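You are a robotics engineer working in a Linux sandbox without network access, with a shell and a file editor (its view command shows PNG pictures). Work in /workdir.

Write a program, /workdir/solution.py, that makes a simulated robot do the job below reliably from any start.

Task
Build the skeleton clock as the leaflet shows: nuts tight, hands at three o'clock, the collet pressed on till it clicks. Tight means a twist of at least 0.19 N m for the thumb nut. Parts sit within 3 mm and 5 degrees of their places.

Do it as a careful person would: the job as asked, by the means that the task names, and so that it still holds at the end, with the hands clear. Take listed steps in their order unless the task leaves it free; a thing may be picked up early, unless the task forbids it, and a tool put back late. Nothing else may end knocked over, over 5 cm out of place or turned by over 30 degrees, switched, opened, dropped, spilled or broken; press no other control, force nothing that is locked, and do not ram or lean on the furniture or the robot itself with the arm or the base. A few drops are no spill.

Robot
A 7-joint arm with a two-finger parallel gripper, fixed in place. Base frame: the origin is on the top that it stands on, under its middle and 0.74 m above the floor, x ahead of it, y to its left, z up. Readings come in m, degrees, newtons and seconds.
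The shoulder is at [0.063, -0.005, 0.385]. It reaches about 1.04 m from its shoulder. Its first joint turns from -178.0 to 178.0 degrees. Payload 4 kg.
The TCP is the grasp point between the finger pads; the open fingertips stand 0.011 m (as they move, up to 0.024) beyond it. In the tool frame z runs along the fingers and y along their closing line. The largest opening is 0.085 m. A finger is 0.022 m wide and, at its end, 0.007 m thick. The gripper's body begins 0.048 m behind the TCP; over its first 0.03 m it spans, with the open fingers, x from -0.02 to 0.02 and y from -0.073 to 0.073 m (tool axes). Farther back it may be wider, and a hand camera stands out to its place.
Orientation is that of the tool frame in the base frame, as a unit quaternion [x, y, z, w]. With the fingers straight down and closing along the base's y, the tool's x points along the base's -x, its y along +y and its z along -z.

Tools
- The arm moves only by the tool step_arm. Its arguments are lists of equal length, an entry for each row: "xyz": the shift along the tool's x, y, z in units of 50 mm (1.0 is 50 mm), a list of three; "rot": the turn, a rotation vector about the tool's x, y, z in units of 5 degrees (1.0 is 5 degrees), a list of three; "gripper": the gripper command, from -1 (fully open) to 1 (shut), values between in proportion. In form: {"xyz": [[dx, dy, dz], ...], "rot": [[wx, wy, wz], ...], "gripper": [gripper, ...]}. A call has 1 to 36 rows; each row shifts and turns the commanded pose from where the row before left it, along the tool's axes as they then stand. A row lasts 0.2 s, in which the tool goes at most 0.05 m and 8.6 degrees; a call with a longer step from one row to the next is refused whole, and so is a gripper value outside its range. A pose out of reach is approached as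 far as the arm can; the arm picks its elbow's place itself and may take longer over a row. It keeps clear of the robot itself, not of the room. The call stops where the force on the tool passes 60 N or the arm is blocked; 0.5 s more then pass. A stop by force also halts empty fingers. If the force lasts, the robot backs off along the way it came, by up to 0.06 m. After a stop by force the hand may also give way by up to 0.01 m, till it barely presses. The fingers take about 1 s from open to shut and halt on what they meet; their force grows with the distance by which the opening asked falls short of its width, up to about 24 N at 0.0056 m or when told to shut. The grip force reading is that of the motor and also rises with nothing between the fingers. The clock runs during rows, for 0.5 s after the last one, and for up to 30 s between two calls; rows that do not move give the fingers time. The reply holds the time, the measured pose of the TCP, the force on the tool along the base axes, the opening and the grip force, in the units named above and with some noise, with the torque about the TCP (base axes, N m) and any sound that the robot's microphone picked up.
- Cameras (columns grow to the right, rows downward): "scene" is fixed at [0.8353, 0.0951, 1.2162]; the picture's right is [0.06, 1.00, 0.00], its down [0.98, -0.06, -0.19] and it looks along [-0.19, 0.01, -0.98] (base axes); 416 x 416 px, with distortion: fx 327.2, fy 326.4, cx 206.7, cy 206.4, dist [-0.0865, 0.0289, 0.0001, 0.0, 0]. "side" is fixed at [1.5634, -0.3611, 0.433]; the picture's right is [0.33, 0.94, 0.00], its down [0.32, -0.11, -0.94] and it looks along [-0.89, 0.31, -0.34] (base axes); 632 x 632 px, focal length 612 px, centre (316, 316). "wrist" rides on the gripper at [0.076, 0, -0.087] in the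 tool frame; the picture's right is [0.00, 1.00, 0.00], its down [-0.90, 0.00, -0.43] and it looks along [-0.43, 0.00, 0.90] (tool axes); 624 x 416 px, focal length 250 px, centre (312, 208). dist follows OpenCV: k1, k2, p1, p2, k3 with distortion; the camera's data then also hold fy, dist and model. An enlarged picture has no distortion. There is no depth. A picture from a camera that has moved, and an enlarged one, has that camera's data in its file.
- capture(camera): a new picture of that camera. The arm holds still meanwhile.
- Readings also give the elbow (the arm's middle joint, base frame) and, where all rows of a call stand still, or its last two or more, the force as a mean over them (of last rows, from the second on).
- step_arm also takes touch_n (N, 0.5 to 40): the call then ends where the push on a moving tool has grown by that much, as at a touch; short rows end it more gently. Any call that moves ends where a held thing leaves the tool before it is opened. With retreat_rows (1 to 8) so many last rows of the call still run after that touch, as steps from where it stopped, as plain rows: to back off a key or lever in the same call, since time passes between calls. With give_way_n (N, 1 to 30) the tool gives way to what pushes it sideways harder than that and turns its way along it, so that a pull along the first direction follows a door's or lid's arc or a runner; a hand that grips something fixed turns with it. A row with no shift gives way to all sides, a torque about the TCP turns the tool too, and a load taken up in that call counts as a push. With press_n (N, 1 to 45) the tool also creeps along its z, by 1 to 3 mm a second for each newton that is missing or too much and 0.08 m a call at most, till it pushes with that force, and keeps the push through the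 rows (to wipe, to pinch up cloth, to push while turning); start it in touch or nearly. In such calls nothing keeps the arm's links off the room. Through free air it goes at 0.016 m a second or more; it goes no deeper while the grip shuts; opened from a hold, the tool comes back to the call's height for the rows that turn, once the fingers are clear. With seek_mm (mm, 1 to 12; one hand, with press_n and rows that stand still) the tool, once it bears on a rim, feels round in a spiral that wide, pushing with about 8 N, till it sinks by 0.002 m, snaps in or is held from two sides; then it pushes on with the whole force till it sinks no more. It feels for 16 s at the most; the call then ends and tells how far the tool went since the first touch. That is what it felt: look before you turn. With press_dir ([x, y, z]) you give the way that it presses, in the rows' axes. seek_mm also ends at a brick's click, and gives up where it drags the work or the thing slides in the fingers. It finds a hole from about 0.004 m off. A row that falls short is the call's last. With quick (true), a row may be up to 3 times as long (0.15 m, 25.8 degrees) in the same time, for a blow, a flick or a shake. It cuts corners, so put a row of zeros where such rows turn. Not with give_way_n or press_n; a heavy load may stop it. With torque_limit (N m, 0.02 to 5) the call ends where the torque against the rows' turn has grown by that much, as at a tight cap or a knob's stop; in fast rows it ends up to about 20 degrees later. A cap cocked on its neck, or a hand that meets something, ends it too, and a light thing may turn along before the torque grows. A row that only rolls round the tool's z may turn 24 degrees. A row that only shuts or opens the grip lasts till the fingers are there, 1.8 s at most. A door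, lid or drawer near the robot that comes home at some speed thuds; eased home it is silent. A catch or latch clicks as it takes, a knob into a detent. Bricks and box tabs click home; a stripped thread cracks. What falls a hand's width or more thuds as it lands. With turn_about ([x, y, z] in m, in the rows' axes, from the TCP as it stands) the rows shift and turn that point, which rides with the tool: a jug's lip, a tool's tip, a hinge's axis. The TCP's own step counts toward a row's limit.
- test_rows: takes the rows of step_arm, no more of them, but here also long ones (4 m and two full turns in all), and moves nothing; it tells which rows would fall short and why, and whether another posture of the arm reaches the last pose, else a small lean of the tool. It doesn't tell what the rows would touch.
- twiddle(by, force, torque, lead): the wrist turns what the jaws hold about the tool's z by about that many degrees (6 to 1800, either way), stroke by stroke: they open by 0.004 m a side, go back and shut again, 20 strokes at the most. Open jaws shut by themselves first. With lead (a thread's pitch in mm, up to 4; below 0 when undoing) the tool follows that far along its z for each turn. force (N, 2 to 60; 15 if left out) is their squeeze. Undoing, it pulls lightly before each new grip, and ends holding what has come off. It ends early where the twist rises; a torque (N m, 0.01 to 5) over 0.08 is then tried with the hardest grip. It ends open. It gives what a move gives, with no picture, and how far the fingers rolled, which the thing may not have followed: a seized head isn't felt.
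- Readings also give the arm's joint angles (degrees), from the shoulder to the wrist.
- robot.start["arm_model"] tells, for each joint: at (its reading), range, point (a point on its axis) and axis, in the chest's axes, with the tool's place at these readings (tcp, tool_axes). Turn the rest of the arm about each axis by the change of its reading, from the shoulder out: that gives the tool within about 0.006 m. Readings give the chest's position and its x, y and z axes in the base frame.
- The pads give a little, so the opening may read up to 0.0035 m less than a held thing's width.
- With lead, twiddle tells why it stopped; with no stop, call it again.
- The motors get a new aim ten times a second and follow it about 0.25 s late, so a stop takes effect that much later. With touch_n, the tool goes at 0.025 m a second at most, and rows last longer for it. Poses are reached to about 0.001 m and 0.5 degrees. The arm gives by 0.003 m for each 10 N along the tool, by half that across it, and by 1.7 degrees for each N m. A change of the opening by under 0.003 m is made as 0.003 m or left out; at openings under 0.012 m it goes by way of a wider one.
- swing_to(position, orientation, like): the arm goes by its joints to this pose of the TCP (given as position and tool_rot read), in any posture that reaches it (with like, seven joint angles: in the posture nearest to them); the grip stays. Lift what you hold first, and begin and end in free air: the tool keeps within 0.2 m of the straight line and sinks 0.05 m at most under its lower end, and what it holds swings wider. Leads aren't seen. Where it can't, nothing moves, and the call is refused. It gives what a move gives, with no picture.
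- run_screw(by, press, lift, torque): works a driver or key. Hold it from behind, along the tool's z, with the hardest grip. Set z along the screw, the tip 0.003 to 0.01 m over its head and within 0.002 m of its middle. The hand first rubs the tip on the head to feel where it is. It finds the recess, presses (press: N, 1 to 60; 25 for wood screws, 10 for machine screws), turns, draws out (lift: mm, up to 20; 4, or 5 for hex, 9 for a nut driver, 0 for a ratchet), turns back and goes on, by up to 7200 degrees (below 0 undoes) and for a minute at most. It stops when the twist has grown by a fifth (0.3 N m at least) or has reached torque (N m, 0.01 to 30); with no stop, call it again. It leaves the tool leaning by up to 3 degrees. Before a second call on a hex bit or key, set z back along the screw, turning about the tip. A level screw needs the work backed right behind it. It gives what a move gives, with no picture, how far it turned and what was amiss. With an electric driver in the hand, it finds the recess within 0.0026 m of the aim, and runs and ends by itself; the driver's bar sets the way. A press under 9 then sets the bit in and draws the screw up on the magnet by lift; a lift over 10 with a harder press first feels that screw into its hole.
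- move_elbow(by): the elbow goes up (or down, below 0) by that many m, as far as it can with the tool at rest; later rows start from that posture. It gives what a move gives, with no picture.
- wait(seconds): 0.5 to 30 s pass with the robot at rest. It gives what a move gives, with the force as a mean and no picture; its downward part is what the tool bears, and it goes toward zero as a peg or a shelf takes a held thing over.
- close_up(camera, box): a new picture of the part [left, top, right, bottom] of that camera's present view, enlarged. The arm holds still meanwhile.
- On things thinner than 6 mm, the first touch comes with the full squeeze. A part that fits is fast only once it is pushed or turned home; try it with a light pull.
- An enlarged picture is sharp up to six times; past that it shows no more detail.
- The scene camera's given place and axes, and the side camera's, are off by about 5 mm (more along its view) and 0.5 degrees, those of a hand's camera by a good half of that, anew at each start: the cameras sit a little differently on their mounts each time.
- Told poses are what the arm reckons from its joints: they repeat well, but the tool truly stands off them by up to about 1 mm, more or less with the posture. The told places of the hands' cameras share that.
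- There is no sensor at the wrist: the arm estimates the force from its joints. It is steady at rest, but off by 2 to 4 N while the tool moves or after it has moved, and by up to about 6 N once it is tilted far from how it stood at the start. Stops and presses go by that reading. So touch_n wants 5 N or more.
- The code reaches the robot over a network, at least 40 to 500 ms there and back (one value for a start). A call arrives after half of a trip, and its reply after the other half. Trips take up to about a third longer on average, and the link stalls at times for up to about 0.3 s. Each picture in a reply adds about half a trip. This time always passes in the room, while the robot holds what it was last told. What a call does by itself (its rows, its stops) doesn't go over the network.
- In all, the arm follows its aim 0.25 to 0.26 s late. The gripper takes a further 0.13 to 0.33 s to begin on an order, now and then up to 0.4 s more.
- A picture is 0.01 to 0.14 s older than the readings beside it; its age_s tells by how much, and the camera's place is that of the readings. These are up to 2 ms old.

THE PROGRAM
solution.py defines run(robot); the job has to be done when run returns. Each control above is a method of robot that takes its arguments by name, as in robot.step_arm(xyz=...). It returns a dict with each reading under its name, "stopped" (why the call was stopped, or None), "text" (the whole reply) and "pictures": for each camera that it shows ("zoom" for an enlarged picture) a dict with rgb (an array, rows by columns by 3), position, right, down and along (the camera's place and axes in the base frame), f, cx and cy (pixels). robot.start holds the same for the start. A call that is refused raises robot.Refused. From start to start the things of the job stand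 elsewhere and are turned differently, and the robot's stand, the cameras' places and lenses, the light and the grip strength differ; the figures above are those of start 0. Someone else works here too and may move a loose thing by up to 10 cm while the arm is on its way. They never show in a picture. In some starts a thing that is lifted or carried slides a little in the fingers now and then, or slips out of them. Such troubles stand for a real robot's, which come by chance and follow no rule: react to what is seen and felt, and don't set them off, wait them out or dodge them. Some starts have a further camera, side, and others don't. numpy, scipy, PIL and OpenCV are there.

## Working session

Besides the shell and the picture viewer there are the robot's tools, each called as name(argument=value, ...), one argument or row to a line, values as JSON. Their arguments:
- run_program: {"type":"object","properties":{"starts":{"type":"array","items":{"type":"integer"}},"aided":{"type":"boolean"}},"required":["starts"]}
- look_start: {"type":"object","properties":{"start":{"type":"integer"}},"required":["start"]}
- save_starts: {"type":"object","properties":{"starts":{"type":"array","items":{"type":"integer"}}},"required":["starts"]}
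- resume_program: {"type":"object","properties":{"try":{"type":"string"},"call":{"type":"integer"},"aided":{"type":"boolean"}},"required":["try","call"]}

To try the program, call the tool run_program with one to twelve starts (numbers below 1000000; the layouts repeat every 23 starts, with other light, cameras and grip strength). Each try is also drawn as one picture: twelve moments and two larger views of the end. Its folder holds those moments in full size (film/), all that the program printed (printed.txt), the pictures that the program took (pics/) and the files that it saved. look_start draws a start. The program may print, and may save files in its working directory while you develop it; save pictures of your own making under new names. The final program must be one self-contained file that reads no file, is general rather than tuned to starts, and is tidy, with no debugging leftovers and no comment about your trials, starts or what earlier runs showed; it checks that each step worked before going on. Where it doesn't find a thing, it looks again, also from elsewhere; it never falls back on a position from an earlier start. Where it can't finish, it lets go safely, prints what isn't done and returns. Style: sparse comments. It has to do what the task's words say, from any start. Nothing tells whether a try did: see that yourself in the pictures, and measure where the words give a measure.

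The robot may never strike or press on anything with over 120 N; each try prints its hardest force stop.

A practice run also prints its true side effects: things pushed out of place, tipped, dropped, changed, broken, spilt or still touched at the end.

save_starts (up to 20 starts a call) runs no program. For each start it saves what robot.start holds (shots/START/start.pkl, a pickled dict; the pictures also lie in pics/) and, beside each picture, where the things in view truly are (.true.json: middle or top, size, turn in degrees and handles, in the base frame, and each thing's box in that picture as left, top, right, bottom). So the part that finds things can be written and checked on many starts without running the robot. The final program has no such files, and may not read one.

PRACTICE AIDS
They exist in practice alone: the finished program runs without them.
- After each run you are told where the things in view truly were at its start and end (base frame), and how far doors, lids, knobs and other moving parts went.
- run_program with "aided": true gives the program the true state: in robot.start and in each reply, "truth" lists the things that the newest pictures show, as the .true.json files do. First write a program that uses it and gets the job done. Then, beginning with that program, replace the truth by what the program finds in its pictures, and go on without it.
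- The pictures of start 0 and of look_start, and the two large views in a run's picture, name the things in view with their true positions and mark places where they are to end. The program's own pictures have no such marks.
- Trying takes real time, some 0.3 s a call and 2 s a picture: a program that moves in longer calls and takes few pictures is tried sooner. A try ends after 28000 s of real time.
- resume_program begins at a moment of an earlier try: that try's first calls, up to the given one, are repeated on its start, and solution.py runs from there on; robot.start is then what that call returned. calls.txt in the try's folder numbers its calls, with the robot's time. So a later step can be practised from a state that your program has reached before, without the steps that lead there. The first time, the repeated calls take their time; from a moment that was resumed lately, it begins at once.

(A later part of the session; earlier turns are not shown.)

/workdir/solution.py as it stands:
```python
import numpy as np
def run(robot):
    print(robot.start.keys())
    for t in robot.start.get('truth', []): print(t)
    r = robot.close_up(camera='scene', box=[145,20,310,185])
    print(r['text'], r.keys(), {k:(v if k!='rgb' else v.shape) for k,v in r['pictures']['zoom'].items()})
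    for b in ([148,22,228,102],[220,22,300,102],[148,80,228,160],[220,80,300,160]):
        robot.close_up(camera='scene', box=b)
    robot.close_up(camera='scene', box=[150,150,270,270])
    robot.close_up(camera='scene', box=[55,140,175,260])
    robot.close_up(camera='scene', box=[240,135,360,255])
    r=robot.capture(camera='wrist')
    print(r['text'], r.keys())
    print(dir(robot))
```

View /workdir/tmp/a.png

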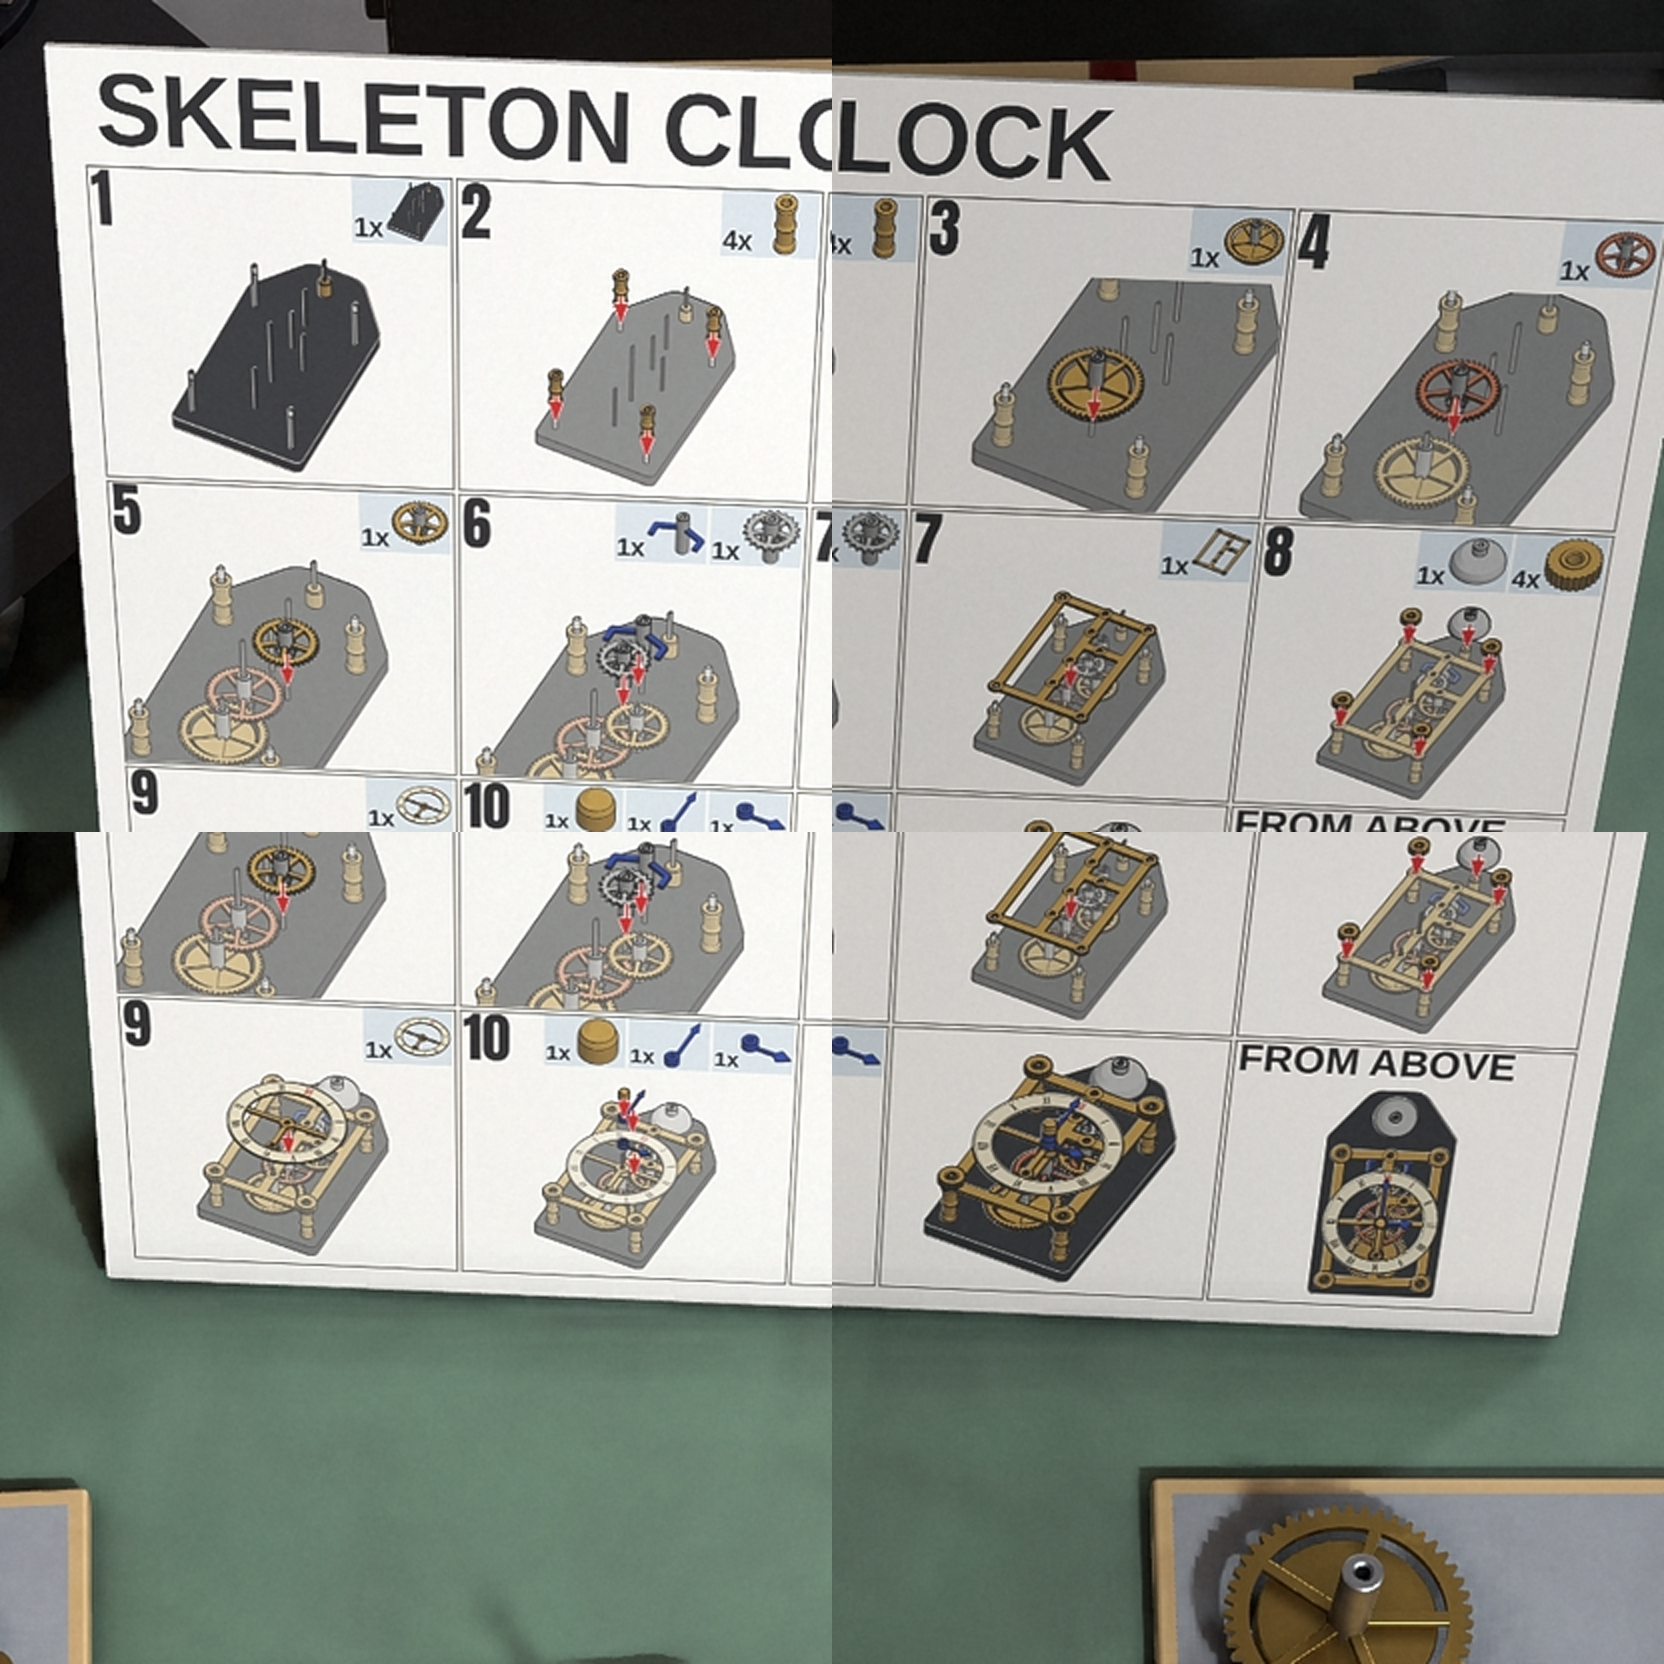

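View /workdir/tmp/b.png

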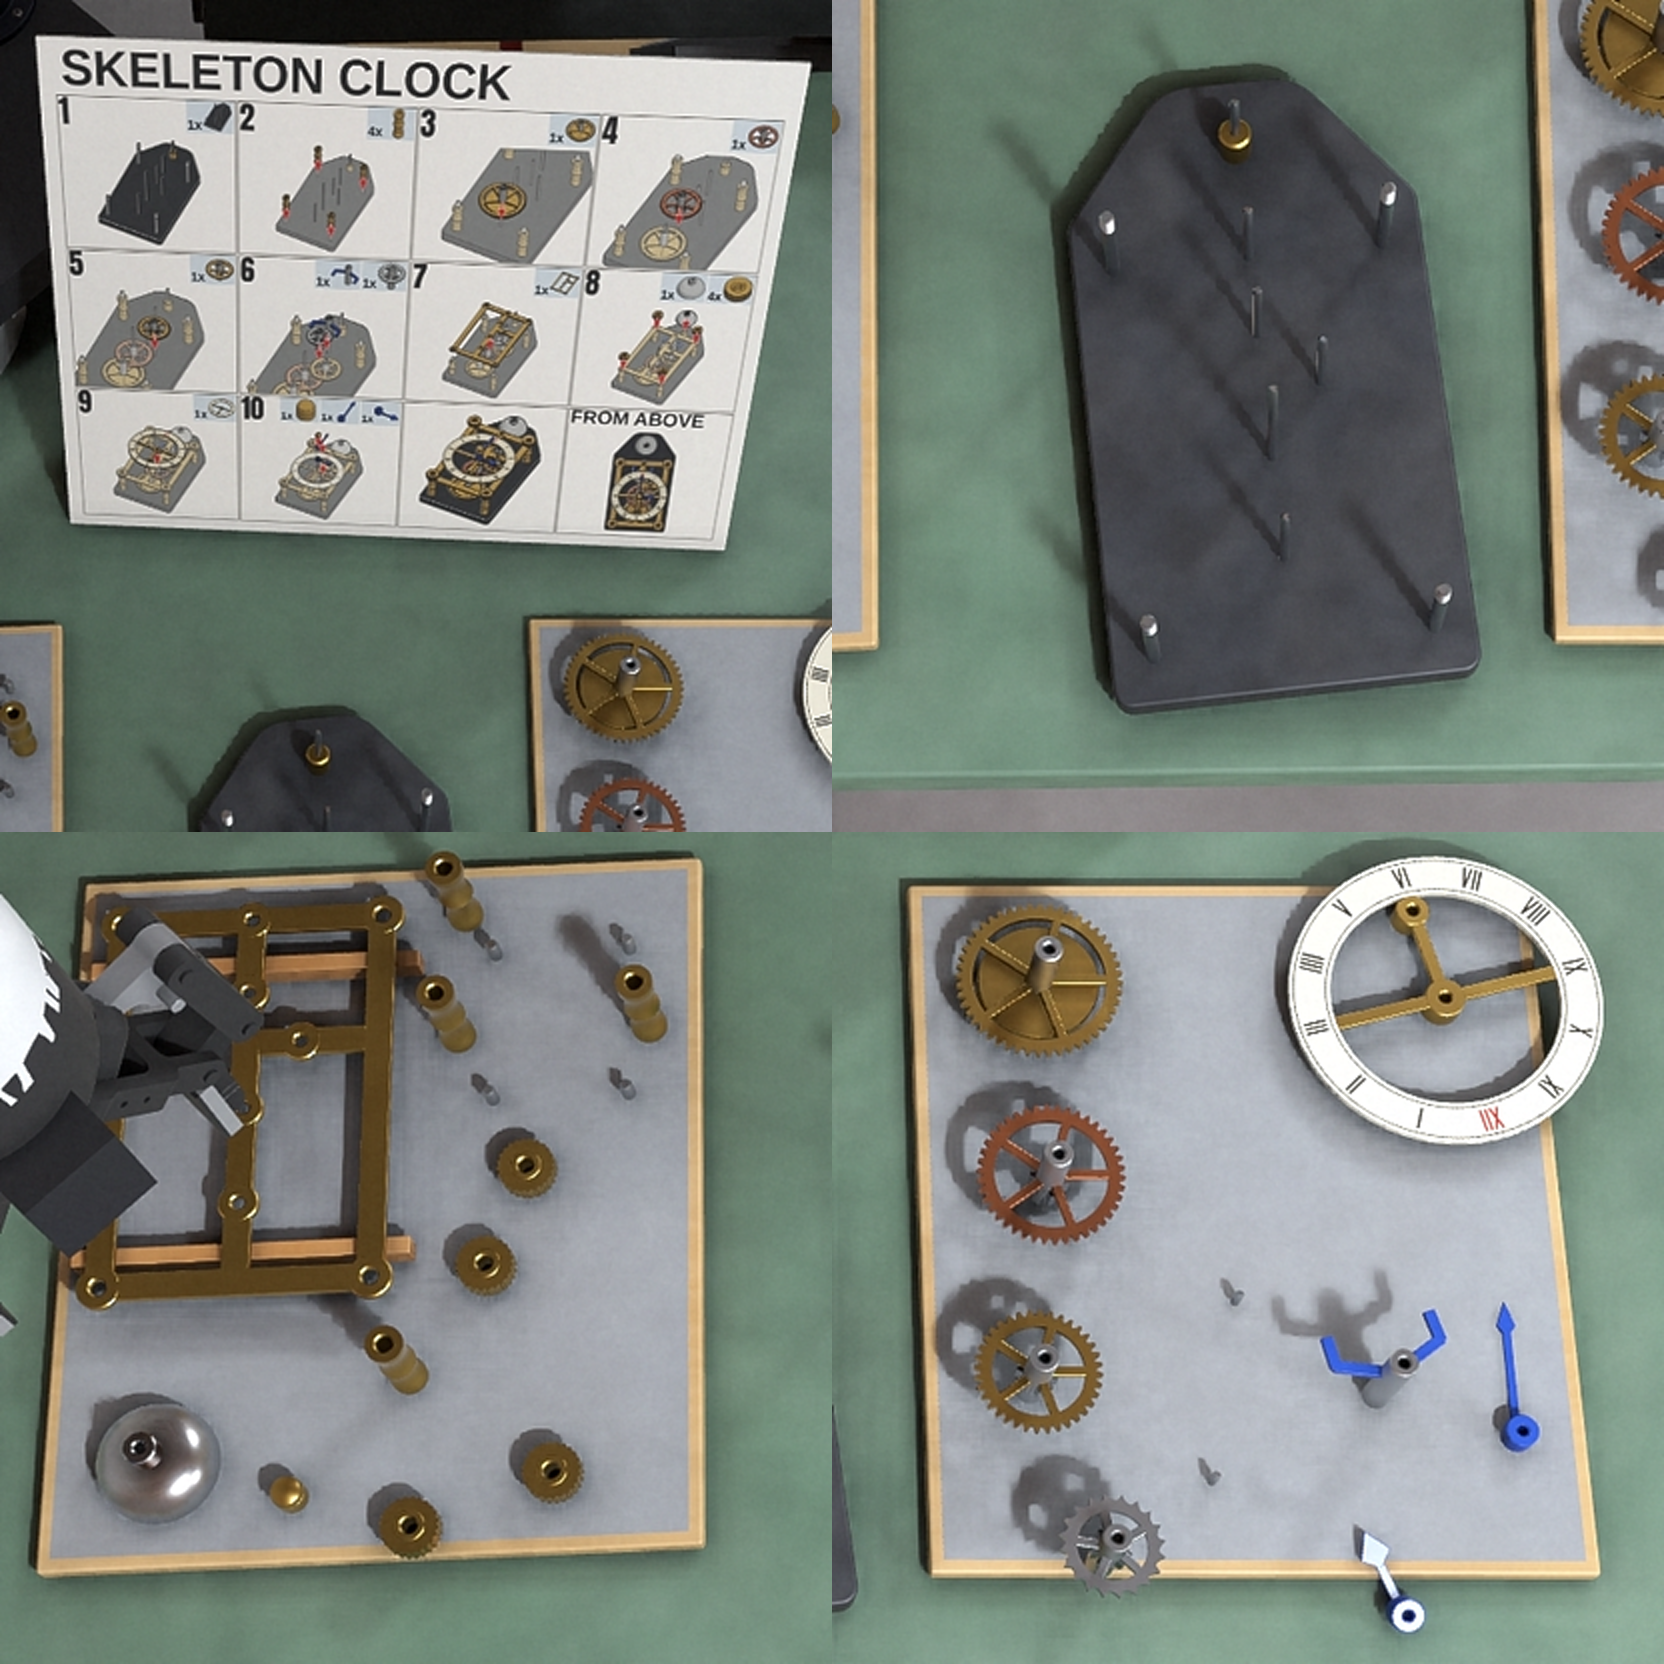

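```bash
cd /workdir && cat > tmp/truth.py <<'EOF'
import json,glob,numpy as np
def truth(s):
    T={}
    for c in ('scene','side','wrist'):
        try: d=json.load(open(f'/workdir/shots/{s}/pics/000_{c}.true.json'))
        except: continue
        for t in d['things']:
            T[(t['name'],tuple(t['centre']))]=t
    return list(T.values())
if __name__=='__main__':
    import collections
    A=collections.defaultdict(list)
    for s in range(40):
        for t in truth(s): A[t['name']].append((s,t))
    for n,l in A.items():
        print(n,len(l),set(tuple(t['size']) for s,t in l),collections.Counter((tuple(t['foot_top_z']),t['tilt']) for s,t in l))
        r=[np.hypot(*t['centre'][:2]) for s,t in l]; print('   r',min(r),max(r), 'keys', set(k for s,t in l for k in t))
    for s in list(range(40)):
        b=[t for t in truth(s) if t['name']=='slate clock back'][0]
        print(s,b['centre'],b['yaw'],[ (t['name'],t['tilt']) for t in truth(s) if t['tilt']], len(truth(s)))
EOF
python3 tmp/truth.py
```

```text
slate clock back 40 {(0.152, 0.273, 0.108)} Counter({((0.0, 0.108), 0): 40})
   r 0.4535339017096737 0.6095900261651268 keys {'foot_top_z', 'centre', 'name', 'box', 'yaw', 'size', 'tilt'}
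clock pillar 160 {(0.015, 0.015, 0.048)} Counter({((0.009, 0.057), 0): 126, ((0.0, 0.048), 0): 28, ((-0.001, 0.016), 90): 4, ((-0.002, 0.018), 90): 2})
   r 0.1811353085403285 0.7508588415940776 keys {'foot_top_z', 'centre', 'name', 'box', 'yaw', 'size', 'tilt'}
spring barrel 40 {(0.07, 0.07, 0.047)} Counter({((0.009, 0.056), 0): 40})
   r 0.28359478133421284 0.7034159509138246 keys {'foot_top_z', 'centre', 'name', 'box', 'yaw', 'size', 'tilt'}
large copper gear 40 {(0.06, 0.06, 0.047)} Counter({((0.009, 0.056), 0): 40})
   r 0.3747866059506396 0.7490821049791538 keys {'foot_top_z', 'centre', 'name', 'box', 'yaw', 'size', 'tilt'}
small brass gear 40 {(0.05, 0.05, 0.047)} Counter({((0.009, 0.056), 0): 40})
   r 0.4638383339052519 0.8219397788159423 keys {'foot_top_z', 'centre', 'name', 'box', 'yaw', 'size', 'tilt'}
steel escape gear 40 {(0.04, 0.04, 0.047)} Counter({((0.0, 0.047), 0): 34, ((0.009, 0.056), 0): 4, ((-0.017, 0.047), 67): 2})
   r 0.3990613987846983 0.984307370692712 keys {'foot_top_z', 'centre', 'name', 'box', 'yaw', 'size', 'tilt'}
pallet anchor 40 {(0.051, 0.028, 0.047)} Counter({((0.009, 0.056), 0): 40})
   r 0.42843085789891466 0.8620469824783333 keys {'foot_top_z', 'centre', 'name', 'box', 'yaw', 'size', 'tilt'}
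pierced clock plate 40 {(0.135, 0.189, 0.004)} Counter({((0.021, 0.025), 0): 40})
   r 0.3132554867835518 0.8107798714817728 keys {'foot_top_z', 'centre', 'name', 'box', 'yaw', 'size', 'tilt'}
clock bell 40 {(0.052, 0.052, 0.028)} Counter({((0.009, 0.037), 0): 33, ((0.0, 0.028), 0): 7})
   r 0.356388832597207 1.0292453546166724 keys {'foot_top_z', 'centre', 'name', 'box', 'yaw', 'size', 'tilt'}
chapter ring 40 {(0.138, 0.138, 0.011)} Counter({((0.009, 0.02), 0): 40})
   r 0.2884614358974177 0.8469645801330774 keys {'foot_top_z', 'centre', 'name', 'box', 'yaw', 'size', 'tilt'}
hour hand 40 {(0.014, 0.045, 0.01)} Counter({((0.009, 0.019), 0): 24, ((0.0, 0.01), 0): 11, ((-0.001, 0.026), 23): 2, ((-0.001, 0.014), 90): 2, ((-0.001, 0.032), 31): 1})
   r 0.49015609758524886 0.9833661576442418 keys {'foot_top_z', 'centre', 'name', 'box', 'yaw', 'size', 'tilt'}
minute hand 40 {(0.014, 0.067, 0.01)} Counter({((0.009, 0.019), 0): 40})
   r 0.4317893004695693 0.959342483162296 keys {'foot_top_z', 'centre', 'name', 'box', 'yaw', 'size', 'tilt'}
thumb nut 40 {(0.025, 0.025, 0.012)} Counter({((0.009, 0.021), 0): 40})
   r 0.3931030399271926 0.7528612089887484 keys {'foot_top_z', 'centre', 'name', 'box', 'yaw', 'size', 'tilt'}
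0 [0.554, -0.021, 0.054] -50.0 [] 16
1 [0.526, -0.082, 0.054] -127.0 [('steel escape gear', 67)] 16
2 [0.459, -0.101, 0.054] 44.0 [] 16
3 [0.533, -0.052, 0.054] 138.0 [] 16
4 [0.516, -0.058, 0.054] -141.0 [] 16
5 [0.513, -0.057, 0.054] -147.0 [] 16
6 [0.453, -0.022, 0.054] 45.0 [] 16
7 [0.55, -0.112, 0.054] 49.0 [] 16
8 [0.543, -0.04, 0.054] 47.0 [] 16
9 [0.524, -0.111, 0.054] 45.0 [] 16
10 [0.54, -0.097, 0.054] 51.0 [('hour hand', 23)] 16
11 [0.545, -0.071, 0.054] -124.0 [('clock pillar', 90)] 16
12 [0.497, -0.023, 0.054] 63.0 [('clock pillar', 90)] 16
13 [0.515, -0.034, 0.054] 45.0 [('clock pillar', 90), ('hour hand', 90)] 16
14 [0.514, -0.035, 0.054] 35.0 [] 16
15 [0.586, 0.037, 0.054] 45.0 [] 16
16 [0.514, -0.041, 0.054] 47.0 [] 16
17 [0.494, 0.042, 0.054] 136.0 [] 16
18 [0.596, -0.128, 0.054] -152.0 [] 16
19 [0.494, -0.057, 0.054] 45.0 [] 16
20 [0.544, -0.076, 0.054] 44.0 [] 16
21 [0.537, -0.156, 0.054] 50.0 [('hour hand', 31)] 16
22 [0.535, -0.016, 0.054] 43.0 [] 16
23 [0.554, -0.021, 0.054] -50.0 [] 16
24 [0.526, -0.082, 0.054] -127.0 [('steel escape gear', 67)] 16
25 [0.459, -0.101, 0.054] 44.0 [] 16
26 [0.533, -0.052, 0.054] 138.0 [] 16
27 [0.516, -0.058, 0.054] -141.0 [] 16
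28 [0.513, -0.057, 0.054] -147.0 [] 16
29 [0.453, -0.022, 0.054] 45.0 [] 16
30 [0.55, -0.112, 0.054] 49.0 [] 16
31 [0.543, -0.04, 0.054] 47.0 [] 16
32 [0.524, -0.111, 0.054] 45.0 [] 16
33 [0.54, -0.097, 0.054] 51.0 [('hour hand', 23)] 16
34 [0.545, -0.071, 0.054] -124.0 [('clock pillar', 90)] 16
35 [0.497, -0.023, 0.054] 63.0 [('clock pillar', 90)] 16
36 [0.515, -0.034, 0.054] 45.0 [('clock pillar', 90), ('hour hand', 90)] 16
37 [0.514, -0.035, 0.054] 35.0 [] 16
38 [0.586, 0.037, 0.054] 45.0 [] 16
39 [0.514, -0.041, 0.054] 47.0 [] 16
```

look_start(
  start=10,
)

```text
time_s: 0.0
position: [0.3737, -0.3708, 0.3319]
tool_rot: [-0.002, 1.0, 0.0, 0.0]
ft_force: [0.0, 0.0, 0.0]
moment: [0.0, 0.0, 0.0]
grip_width: 0.0852
grip_force: 0.0
joint angles: [-47.2, 27.4, 4.2, 84.5, -2.1, 68.2, -128.0]
elbow: [0.188, -0.146, 0.758]
chest position: [-0.0, 0.0001, 0.3848]
chest axes: [[1.0, 0.0002, 0.0], [-0.0002, 1.0, 0.0], [0.0, 0.0, 1.0]]
pictures: runs/004_start10/pics/000_scene.png, runs/004_start10/pics/000_wrist.png, runs/004_start10/pics/000_side.png
```

View /workdir/runs/003_start10/film.png

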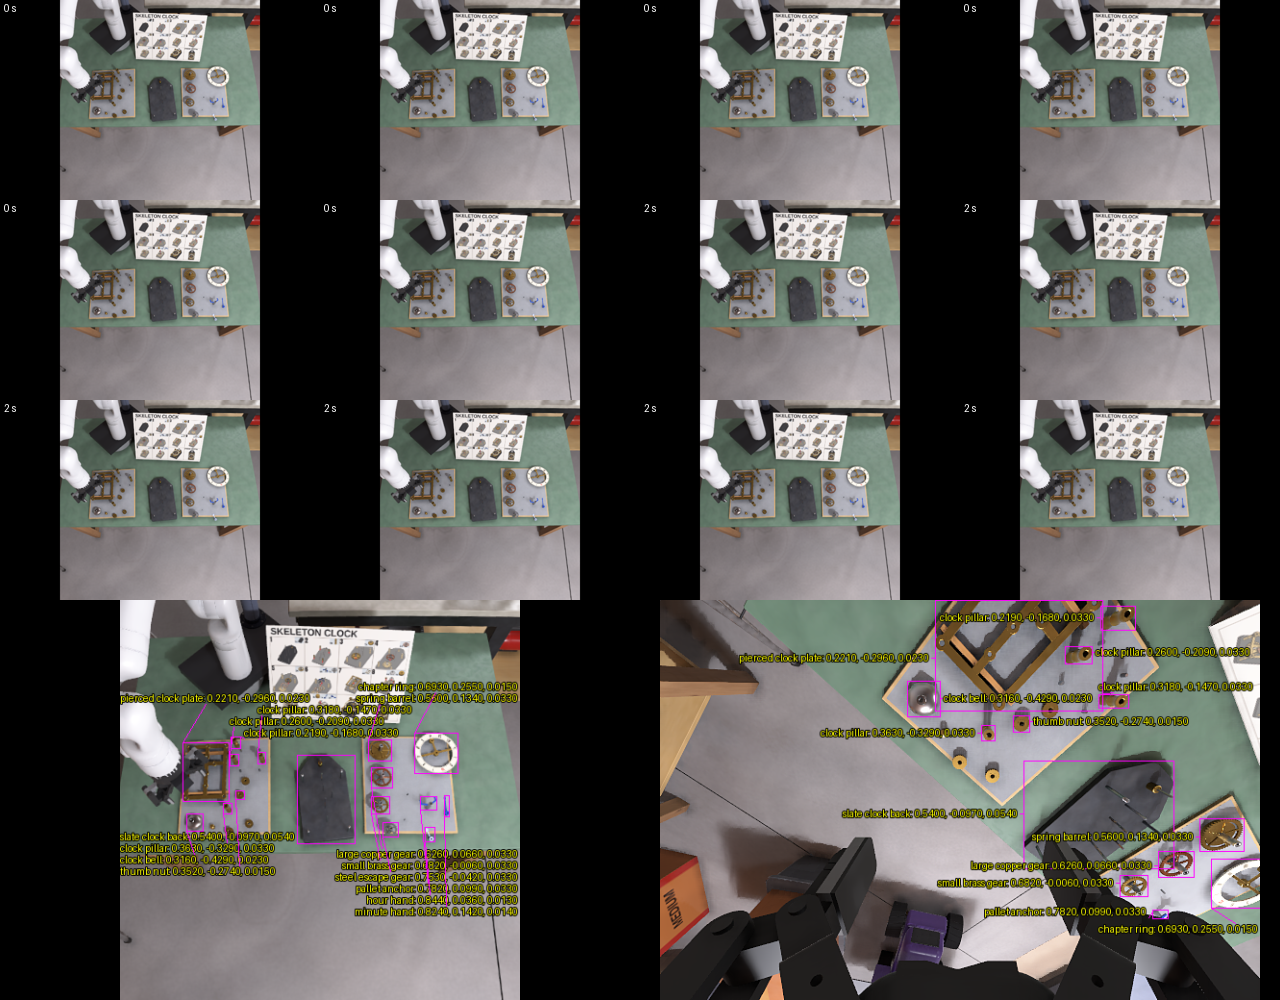

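```bash
mkdir -p /workdir/dev && cd /workdir && cat > dev/base0.py <<'EOF'
import numpy as np, pickle, time
from scipy.spatial.transform import Rotation as Rot
np.set_printoptions(precision=4, suppress=True, linewidth=160)
def Rz(a): return Rot.from_euler('z', a, degrees=True).as_matrix()
def Ry(a): return Rot.from_euler('y', a, degrees=True).as_matrix()
def Rx(a): return Rot.from_euler('x', a, degrees=True).as_matrix()
def down(yaw, tilt=0.0):
    return Rz(yaw) @ np.diag([-1., 1, -1]) @ Ry(tilt)
class Arm:
    def __init__(s, robot):
        s.r = robot; s.g = -1.0; s.note(robot.start); s.log=[]
    def note(s, o):
        if 'position' in o:
            s.o = o; s.p = np.array(o['position']); s.R = Rot.from_quat(o['tool_rot']).as_matrix()
        return o
    def rows(s, p, R, step=0.04, turn=7.0, frm=None):
        p0, R0 = frm or (s.p, s.R)
        w = Rot.from_matrix(R0.T @ R).as_rotvec(degrees=True)
        n = int(max(1, np.ceil(np.linalg.norm(p - p0) / step), np.ceil(np.linalg.norm(w) / turn)))
        xyz, rot, Rc = [], [], R0
        for i in range(n):
            xyz.append((Rc.T @ (p - p0) / n / 0.05).tolist()); rot.append((w / n / 5).tolist())
            Rc = Rc @ Rot.from_rotvec(w / n, degrees=True).as_matrix()
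        return xyz, rot
    def go(s, p, R=None, step=0.04, turn=7.0, **kw):
        R = s.R if R is None else R
        xyz, rot = s.rows(np.array(p, float), R, step, turn)
        for i in range(0, len(xyz), 36):
            o = s.note(s.r.step_arm(xyz=xyz[i:i+36], rot=rot[i:i+36], gripper=[s.g] * len(xyz[i:i+36]), **kw))
        return o
    def grip(s, g, n=1):
        s.g = g
        return s.note(s.r.step_arm(xyz=[[0,0,0]]*n, rot=[[0,0,0]]*n, gripper=[g]*n))
    def err(s, p, R):
        return (s.p - p) * 1000, Rot.from_matrix(s.R @ R.T).as_rotvec(degrees=True)
    def shot(s, tag, P=None, z=1.0):
        if P is None: pic = s.r.capture(camera='wrist')['pictures']['wrist']
        else:
            c = s.p + s.R @ [0.076, 0, -0.087]
            M = s.R @ np.array([[0, 1, 0], [-0.9026, 0, -0.4305], [-0.4305, 0, 0.9026]]).T
            q = M.T @ (np.array(P) - c); u, v = 312 + 250.5 * q[0] / q[2], 208 + 250.5 * q[1] / q[2]
            w, h = 312 / z, 208 / z
            u, v = np.clip(u, w, 624 - w), np.clip(v, h, 416 - h)
            pic = s.r.close_up(camera='wrist', box=[int(u - w), int(v - h), int(u + w), int(v + h)])['pictures']['zoom']
        s.log.append(dict(tag=tag, pic=pic, p=s.p, R=s.R, q=s.o['joint angles'], w=s.o['grip_width']))
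        return pic
    def save(s): pickle.dump(s.log, open('log.pkl', 'wb'))
def find(robot, name):
    return [t for t in robot.start['truth'] if t['name'] == name]
EOF
cat dev/base0.py > solution.py; cat >> solution.py <<'EOF'
def run(robot):
    a = Arm(robot)
    c = np.array(find(robot,'slate clock back')[0]['centre'])
    t=time.time()
    p=np.array([c[0],c[1],0.3]); R=down(0)
    o=a.go(p,R); print(o['text'], o.keys(), o['pictures'].keys(), time.time()-t); print(a.err(p,R))
    for i in range(3):
        o=a.grip(-1); print('hold', a.err(p,R), o['time_s'])
    for i in range(3):
        o=a.go(p,R); print('corr', a.err(p,R), o['time_s'])
    for d in (0.0001,0.0002,0.0005,0.001,-0.0002,-0.0005,-0.001, 0.01, -0.01):
        p0=a.p.copy()
        o=a.note(robot.step_arm(xyz=[[d/0.05,0,0]],rot=[[0,0,0]],gripper=[-1])); print(d, (a.p-p0)*1000, o['ft_force'], o['moment'])
    t=time.time()
    for b in ([200,150,304,220],[200,150,270,220],[200,150,240,250],[200.5,150.5,230.5,170.5],[0,0,624,416]):
        z=robot.close_up(camera='wrist',box=b)['pictures']['zoom']; print(b,{k:(v if k!='rgb' else v.shape) for k,v in z.items()}, time.time()-t)
    for g in (-0.5,0,0.5,0.6,0.7,0.8,0.9,1,0.8,0.7,0.6,-1):
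        o=a.grip(g); print(g,o['grip_width'],o['grip_force'],o['time_s'])
    print(robot.test_rows(xyz=[[-8,0,5]],rot=[[0,0,0]],gripper=[-1]))
    print(robot.wait(seconds=0.5))
EOF
```

```text
(no output)
```

run_program(
  starts=[10],
  aided=true,
)

```text
start 10: the program ran to its end; ended at 34 s after 35 calls; force stops 0; side effects: none; picture: runs/005_start10/film.png
truly, at the start (base frame, m): slate clock back middle [0.54, -0.097, 0.054], turned 51.0 degrees; clock pillar middle [0.219, -0.168, 0.033], turned 134.0 degrees; clock pillar middle [0.26, -0.209, 0.033], turned 22.0 degrees; clock pillar middle [0.318, -0.147, 0.033], turned 38.0 degrees; clock pillar middle [0.363, -0.329, 0.033], turned -47.0 degrees; spring barrel middle [0.56, 0.134, 0.033], turned 44.0 degrees; large copper gear middle [0.626, 0.066, 0.033], turned 44.0 degrees; small brass gear middle [0.682, -0.006, 0.033], turned 44.0 degrees; steel escape gear middle [0.753, -0.042, 0.033], turned 72.0 degrees; pallet anchor middle [0.782, 0.099, 0.033], turned -121.0 degrees; pierced clock plate middle [0.221, -0.296, 0.023], turned 47.0 degrees; clock bell middle [0.316, -0.429, 0.023], turned 47.0 degrees; chapter ring middle [0.693, 0.255, 0.015], turned -122.0 degrees; hour hand middle [0.844, 0.036, 0.013], turned 69.0 degrees; minute hand middle [0.824, 0.142, 0.014], turned 44.0 degrees; thumb nut middle [0.352, -0.274, 0.015], turned -133.0 degrees
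truly, at the end (base frame, m): slate clock back middle [0.54, -0.097, 0.054], turned 51.0 degrees; clock pillar middle [0.219, -0.168, 0.033], turned 134.0 degrees; clock pillar middle [0.26, -0.209, 0.033], turned 22.0 degrees; clock pillar middle [0.318, -0.147, 0.033], turned 38.0 degrees; clock pillar middle [0.363, -0.329, 0.033], turned -47.0 degrees; spring barrel middle [0.56, 0.134, 0.033], turned 44.0 degrees; large copper gear middle [0.626, 0.066, 0.033], turned 44.0 degrees; small brass gear middle [0.682, -0.006, 0.033], turned 44.0 degrees; steel escape gear middle [0.753, -0.042, 0.033], turned 72.0 degrees; pallet anchor middle [0.782, 0.099, 0.033], turned -121.0 degrees; pierced clock plate middle [0.221, -0.296, 0.023], turned 47.0 degrees; clock bell middle [0.316, -0.429, 0.023], turned 47.0 degrees; chapter ring middle [0.693, 0.255, 0.015], turned -122.0 degrees; hour hand middle [0.844, 0.036, 0.013], turned 69.0 degrees; minute hand middle [0.824, 0.142, 0.014], turned 44.0 degrees; thumb nut middle [0.352, -0.274, 0.015], turned -133.0 degrees
8.4], 'elbow': [0.263, -0.048, 0.75], 'chest position': [-0.0, 0.0001, 0.3848], 'chest axes': [[1.0, 0.0, 0.0], [0.0, 1.0, 0.0], [0.0, 0.0, 1.0]], 'truth': [{'name': 'slate clock back', 'centre': [0.54, -0.097, 0.054], 'size': [0.152, 0.273, 0.108], 'yaw': 51.0, 'tilt': 0, 'foot_top_z': [0.0, 0.108]}, {'name': 'clock pillar', 'centre': [0.219, -0.168, 0.033], 'size': [0.015, 0.015, 0.048], 'yaw': 134.0, 'tilt': 0, 'foot_top_z': [0.009, 0.057]}, {'name': 'clock pillar', 'centre': [0.26, -0.209, 0.033], 'size': [0.015, 0.015, 0.048], 'yaw': 22.0, 'tilt': 0, 'foot_top_z': [0.009, 0.057]}, {'name': 'clock pillar', 'centre': [0.318, -0.147, 0.033], 'size': [0.015, 0.015, 0.048], 'yaw': 38.0, 'tilt': 0, 'foot_top_z':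 [0.009, 0.057]}, {'name': 'clock pillar', 'centre': [0.363, -0.329, 0.033], 'size': [0.015, 0.015, 0.048], 'yaw': -47.0, 'tilt': 0, 'foot_top_z': [0.009, 0.057]}, {'name': 'spring barrel', 'centre': [0.56, 0.134, 0.033], 'size': [0.07, 0.07, 0.047], 'yaw': 44.0, 'tilt': 0, 'foot_top_z': [0.009, 0.056]}, {'name': 'large copper gear', 'centre': [0.626, 0.066, 0.033], 'size': [0.06, 0.06, 0.047], 'yaw': 44.0, 'tilt': 0, 'foot_top_z': [0.009, 0.056]}, {'name': 'small brass gear', 'centre': [0.682, -0.006, 0.033], 'size': [0.05, 0.05, 0.047], 'yaw': 44.0, 'tilt': 0, 'foot_top_z': [0.009, 0.056]}, {'name': 'steel escape gear', 'centre': [0.753, -0.042, 0.033], 'size': [0.04, 0.04, 0.047], 'yaw': 72.0, 'tilt': 0, 'foot_top_z': [0.009, 0.056]}, {'name': 'pallet anchor', 'centre': [0.782, 0.099, 0.033], 'size': [0.051, 0.028, 0.047], 'yaw': -121.0, 'tilt': 0, 'foot_top_z': [0.009, 0.056]}, {'name': 'pierced clock plate', 'centre': [0.221, -0.296, 0.023], 'size': [0.135, 0.189, 0.004], 'yaw': 47.0, 'tilt': 0, 'foot_top_z': [0.021, 0.025]}, {'name': 'clock bell', 'centre': [0.316, -0.429, 0.023], 'size': [0.052, 0.052, 0.028], 'yaw': 47.0, 'tilt': 0, 'foot_top_z': [0.009, 0.037]}, {'name': 'chapter ring', 'centre': [0.693, 0.255, 0.015], 'size': [0.138, 0.138, 0.011], 'yaw': -122.0, 'tilt': 0, 'foot_top_z': [0.009, 0.02]}, {'name': 'hour hand', 'centre': [0.844, 0.036, 0.013], 'size': [0.014, 0.045, 0.01], 'yaw': 69.0, 'tilt': 23, 'foot_top_z': [-0.001, 0.026]}, {'name': 'minute hand', 'centre': [0.824, 0.142, 0.014], 'size': [0.014, 0.067, 0.01], 'yaw': 44.0, 'tilt': 0, 'foot_top_z': [0.009, 0.019]}, {'name': 'thumb nut', 'centre': [0.352, -0.274, 0.015], 'size': [0.025, 0.025, 0.012], 'yaw': -133.0, 'tilt': 0, 'foot_top_z': [0.009, 0.021]}], 'pictures': {}}
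```

```bash
cd /workdir && d=$(ls -d runs/* | tail -1); cut -c1-600 $d/printed.txt; ls $d/pics
```

```text
time_s: 2.6
position: [0.54, -0.0967, 0.2996]
tool_rot: [-0.002, 1.0, -0.001, -0.001]
ft_force: [-1.3, 0.6, -0.2]
moment: [-0.12, -0.02, 0.13]
grip_width: 0.0852
grip_force: 0.1
joint angles: [-10.7, 29.8, 1.1, 86.9, -0.5, 63.4, -167.9]
elbow: [0.264, -0.0439, 0.75]
joints allow a turn about the tool's z of: [60.0, -360.0]
chest position: [-0.0, 0.0001, 0.3848]
chest axes: [[1.0, 0.0001, 0.0], [-0.0001, 1.0, 0.0], [0.0, 0.0, 1.0]] dict_keys(['stopped', 'text', 'time_s', 'position', 'tool_rot', 'ft_force', 'moment', 'grip_width', 'grip_force', 'joint angles', 'elbow', "joints allow a turn about the tool's z of", 'chest position', 'chest axes', 'truth', 'pictures']) dict_keys([]) 2.790799856185913
(array([ 0. ,  0.3, -0.4]), array([-0.1146,  0.1146,  0.2292]))
hold (array([-0.2, -0.1,  0. ]), array([0.    , 0.    , 0.2292])) 3.4
hold (array([-0.2, -0.1, -0.1]), array([0.    , 0.    , 0.2292])) 4.3
hold (array([-0.2, -0.1, -0.1]), array([0.    , 0.    , 0.2292])) 5.1
corr (array([-0.2, -0.1, -0.1]), array([ 0.    ,  0.    , -0.2292])) 5.9
corr (array([-0.2, -0.1, -0.1]), array([ 0.    ,  0.    , -0.2292])) 6.8
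corr (array([ 0.3, -0.4,  0.5]), array([0.    , 0.    , 0.2292])) 7.6
0.0001 [-0.1  0.1  0. ] [-0.6, -1.3, -0.3] [0.2, 0.16, 0.06]
0.0002 [0.  0.  0.1] [-0.6, -1.4, -0.4] [0.21, 0.16, 0.06]
0.0005 [ 0.   0.  -0.1] [-0.6, -1.4, -0.4] [0.21, 0.16, 0.06]
0.001 [-1.6  0.1 -0.1] [0.9, 0.3, 0.2] [-0.13, 0.32, 0.06]
-0.0002 [0.1 0.1 0. ] [0.9, 0.3, 0.2] [-0.13, 0.31, 0.05]
-0.0005 [0. 0. 0.] [0.9, 0.3, 0.2] [-0.14, 0.31, 0.04]
-0.001 [ 2.  -0.1  0.4] [0.1, -1.4, -1.3] [0.06, 0.12, 0.09]
0.01 [-9.9 -0.1 -1. ] [-1.6, 0.0, 1.2] [-0.04, -0.13, -0.07]
-0.01 [9.2 0.6 1. ] [-0.2, -1.6, 0.1] [0.18, 0.16, -0.03]
[200, 150, 304, 220] {'position': array([ 0.4631, -0.0976,  0.3871]), 'right': array([-0.003 ,  1.    , -0.0007]), 'down': array([0.9034, 0.003 , 0.4288]), 'along': array([ 0.4288,  0.0007, -0.9034]), 'f': 1488.4, 'cx': 668.6, 'cy': 344.7, 'age_s': 0.048, 'rgb': (416, 624, 3)} 1.243753433227539
[200, 150, 270, 220] {'position': array([ 0.463 , -0.0976,  0.3869]), 'right': array([-0.003 ,  1.    , -0.0007]), 'down': array([0.9034, 0.003 , 0.4288]), 'along': array([ 0.4288,  0.0007, -0.9034]), 'f': 1488.4, 'cx': 769.6, 'cy': 344.7, 'age_s': 0.034, 'rgb': (416, 624, 3)} 1.9906809329986572
[200, 150, 240, 250] {'position': array([ 0.4629, -0.0976,  0.3869]), 'right': array([-0.003 ,  1.    , -0.0007]), 'down': array([0.9033, 0.003 , 0.429 ]), 'along': array([ 0.429 ,  0.0007, -0.9033]), 'f': 1041.9, 'cx': 694.7, 'cy': 241.3, 'age_s': 0.019, 'rgb': (416, 624, 3)} 2.809302568435669
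[200.5, 150.5, 230.5, 170.5] {'position': array([ 0.4629, -0.0976,  0.3869]), 'right': array([-0.003 ,  1.    , -0.0007]), 'down': array([0.9032, 0.003 , 0.4291]), 'along': array([ 0.4291,  0.0007, -0.9032]), 'f': 4007.4, 'cx': 1856.0, 'cy': 968.0, 'age_s': 0.029, 'rgb': (416, 624, 3)} 3.4746387004852295
[0, 0, 624, 416] {'position': array([ 0.4629, -0.0976,  0.387 ]), 'right': array([-0.003 ,  1.    , -0.0007]), 'down': array([0.9032, 0.003 , 0.4293]), 'along': array([ 0.4293,  0.0007, -0.9032]), 'f': 250.5, 'cx': 312.0, 'cy': 208.0, 'age_s': 0.024, 'rgb': (416, 624, 3)} 4.466443300247192
-0.5 0.0644 0.0 17.9
0 0.0423 0.1 19.1
0.5 0.0213 0.1 20.6
0.6 0.0172 0.1 21.9
0.7 0.0124 0.1 23.1
0.8 0.0088 0.1 24.5
0.9 0.0036 0.0 26.1
1 0.0 28.5 27.4
0.8 0.008 0.1 29.0
0.7 0.0128 0.0 30.0
0.6 0.0168 0.0 31.1
-1 0.0848 0.0 33.1
{'stopped': None, 'text': 'would fall short: row 1 (row 1: joint 4 at its end (1 is at the shoulder); short by 0.181 m and 0.0 degrees; no clear posture reaches the last pose from here)', 'would fall short': 'row 1 (row 1: joint 4 at its end (1 is at the shoulder); short by 0.181 m and 0.0 degrees; no clear posture reaches the last pose from here)', 'truth': [{'name': 'slate clock back', 'centre': [0.54, -0.097, 0.054], 'size': [0.152, 0.273, 0.108], 'yaw': 51.0, 'tilt': 0, 'foot_top_z': [0.0, 0.108]}, {'name': 'clock pillar', 'centre': [0.219, -0.168, 0.033], 'size': [0.015, 0.015, 0.048], 'y
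{'stopped': None, 'text': 'time_s: 34.4\nposition: [0.5401, -0.0971, 0.3005]\ntool_rot: [-0.002, 1.0, 0.0, 0.0]\nft_force: [0.4, 0.2, -0.3]\nmean force: [0.38, 0.18, -0.27]\nmoment: [-0.01, 0.22, 0.09]\ngrip_width: 0.0848\ngrip_force: 0.0\njoint angles: [-11.8, 29.7, -0.4, 86.8, 0.2, 63.5, -168.4]\nelbow: [0.263, -0.048, 0.75]\nchest position: [-0.0, 0.0001, 0.3848]\nchest axes: [[1.0, 0.0, 0.0], [0.0, 1.0, 0.0], [0.0, 0.0, 1.0]]', 'time_s': 34.4, 'position': [0.5401, -0.0971, 0.3005], 'tool_rot': [-0.002, 1.0, 0.0, 0.0], 'ft_force': [0.4, 0.2, -0.3], 'mean force': [0.38, 0.18, -0.27], 'moment
000_scene.json
000_scene.png
000_side.json
000_side.png
000_wrist.json
000_wrist.png
020_zoom.json
020_zoom.png
021_zoom.json
021_zoom.png
022_zoom.json
022_zoom.png
023_zoom.json
023_zoom.png
024_zoom.json
024_zoom.png
```

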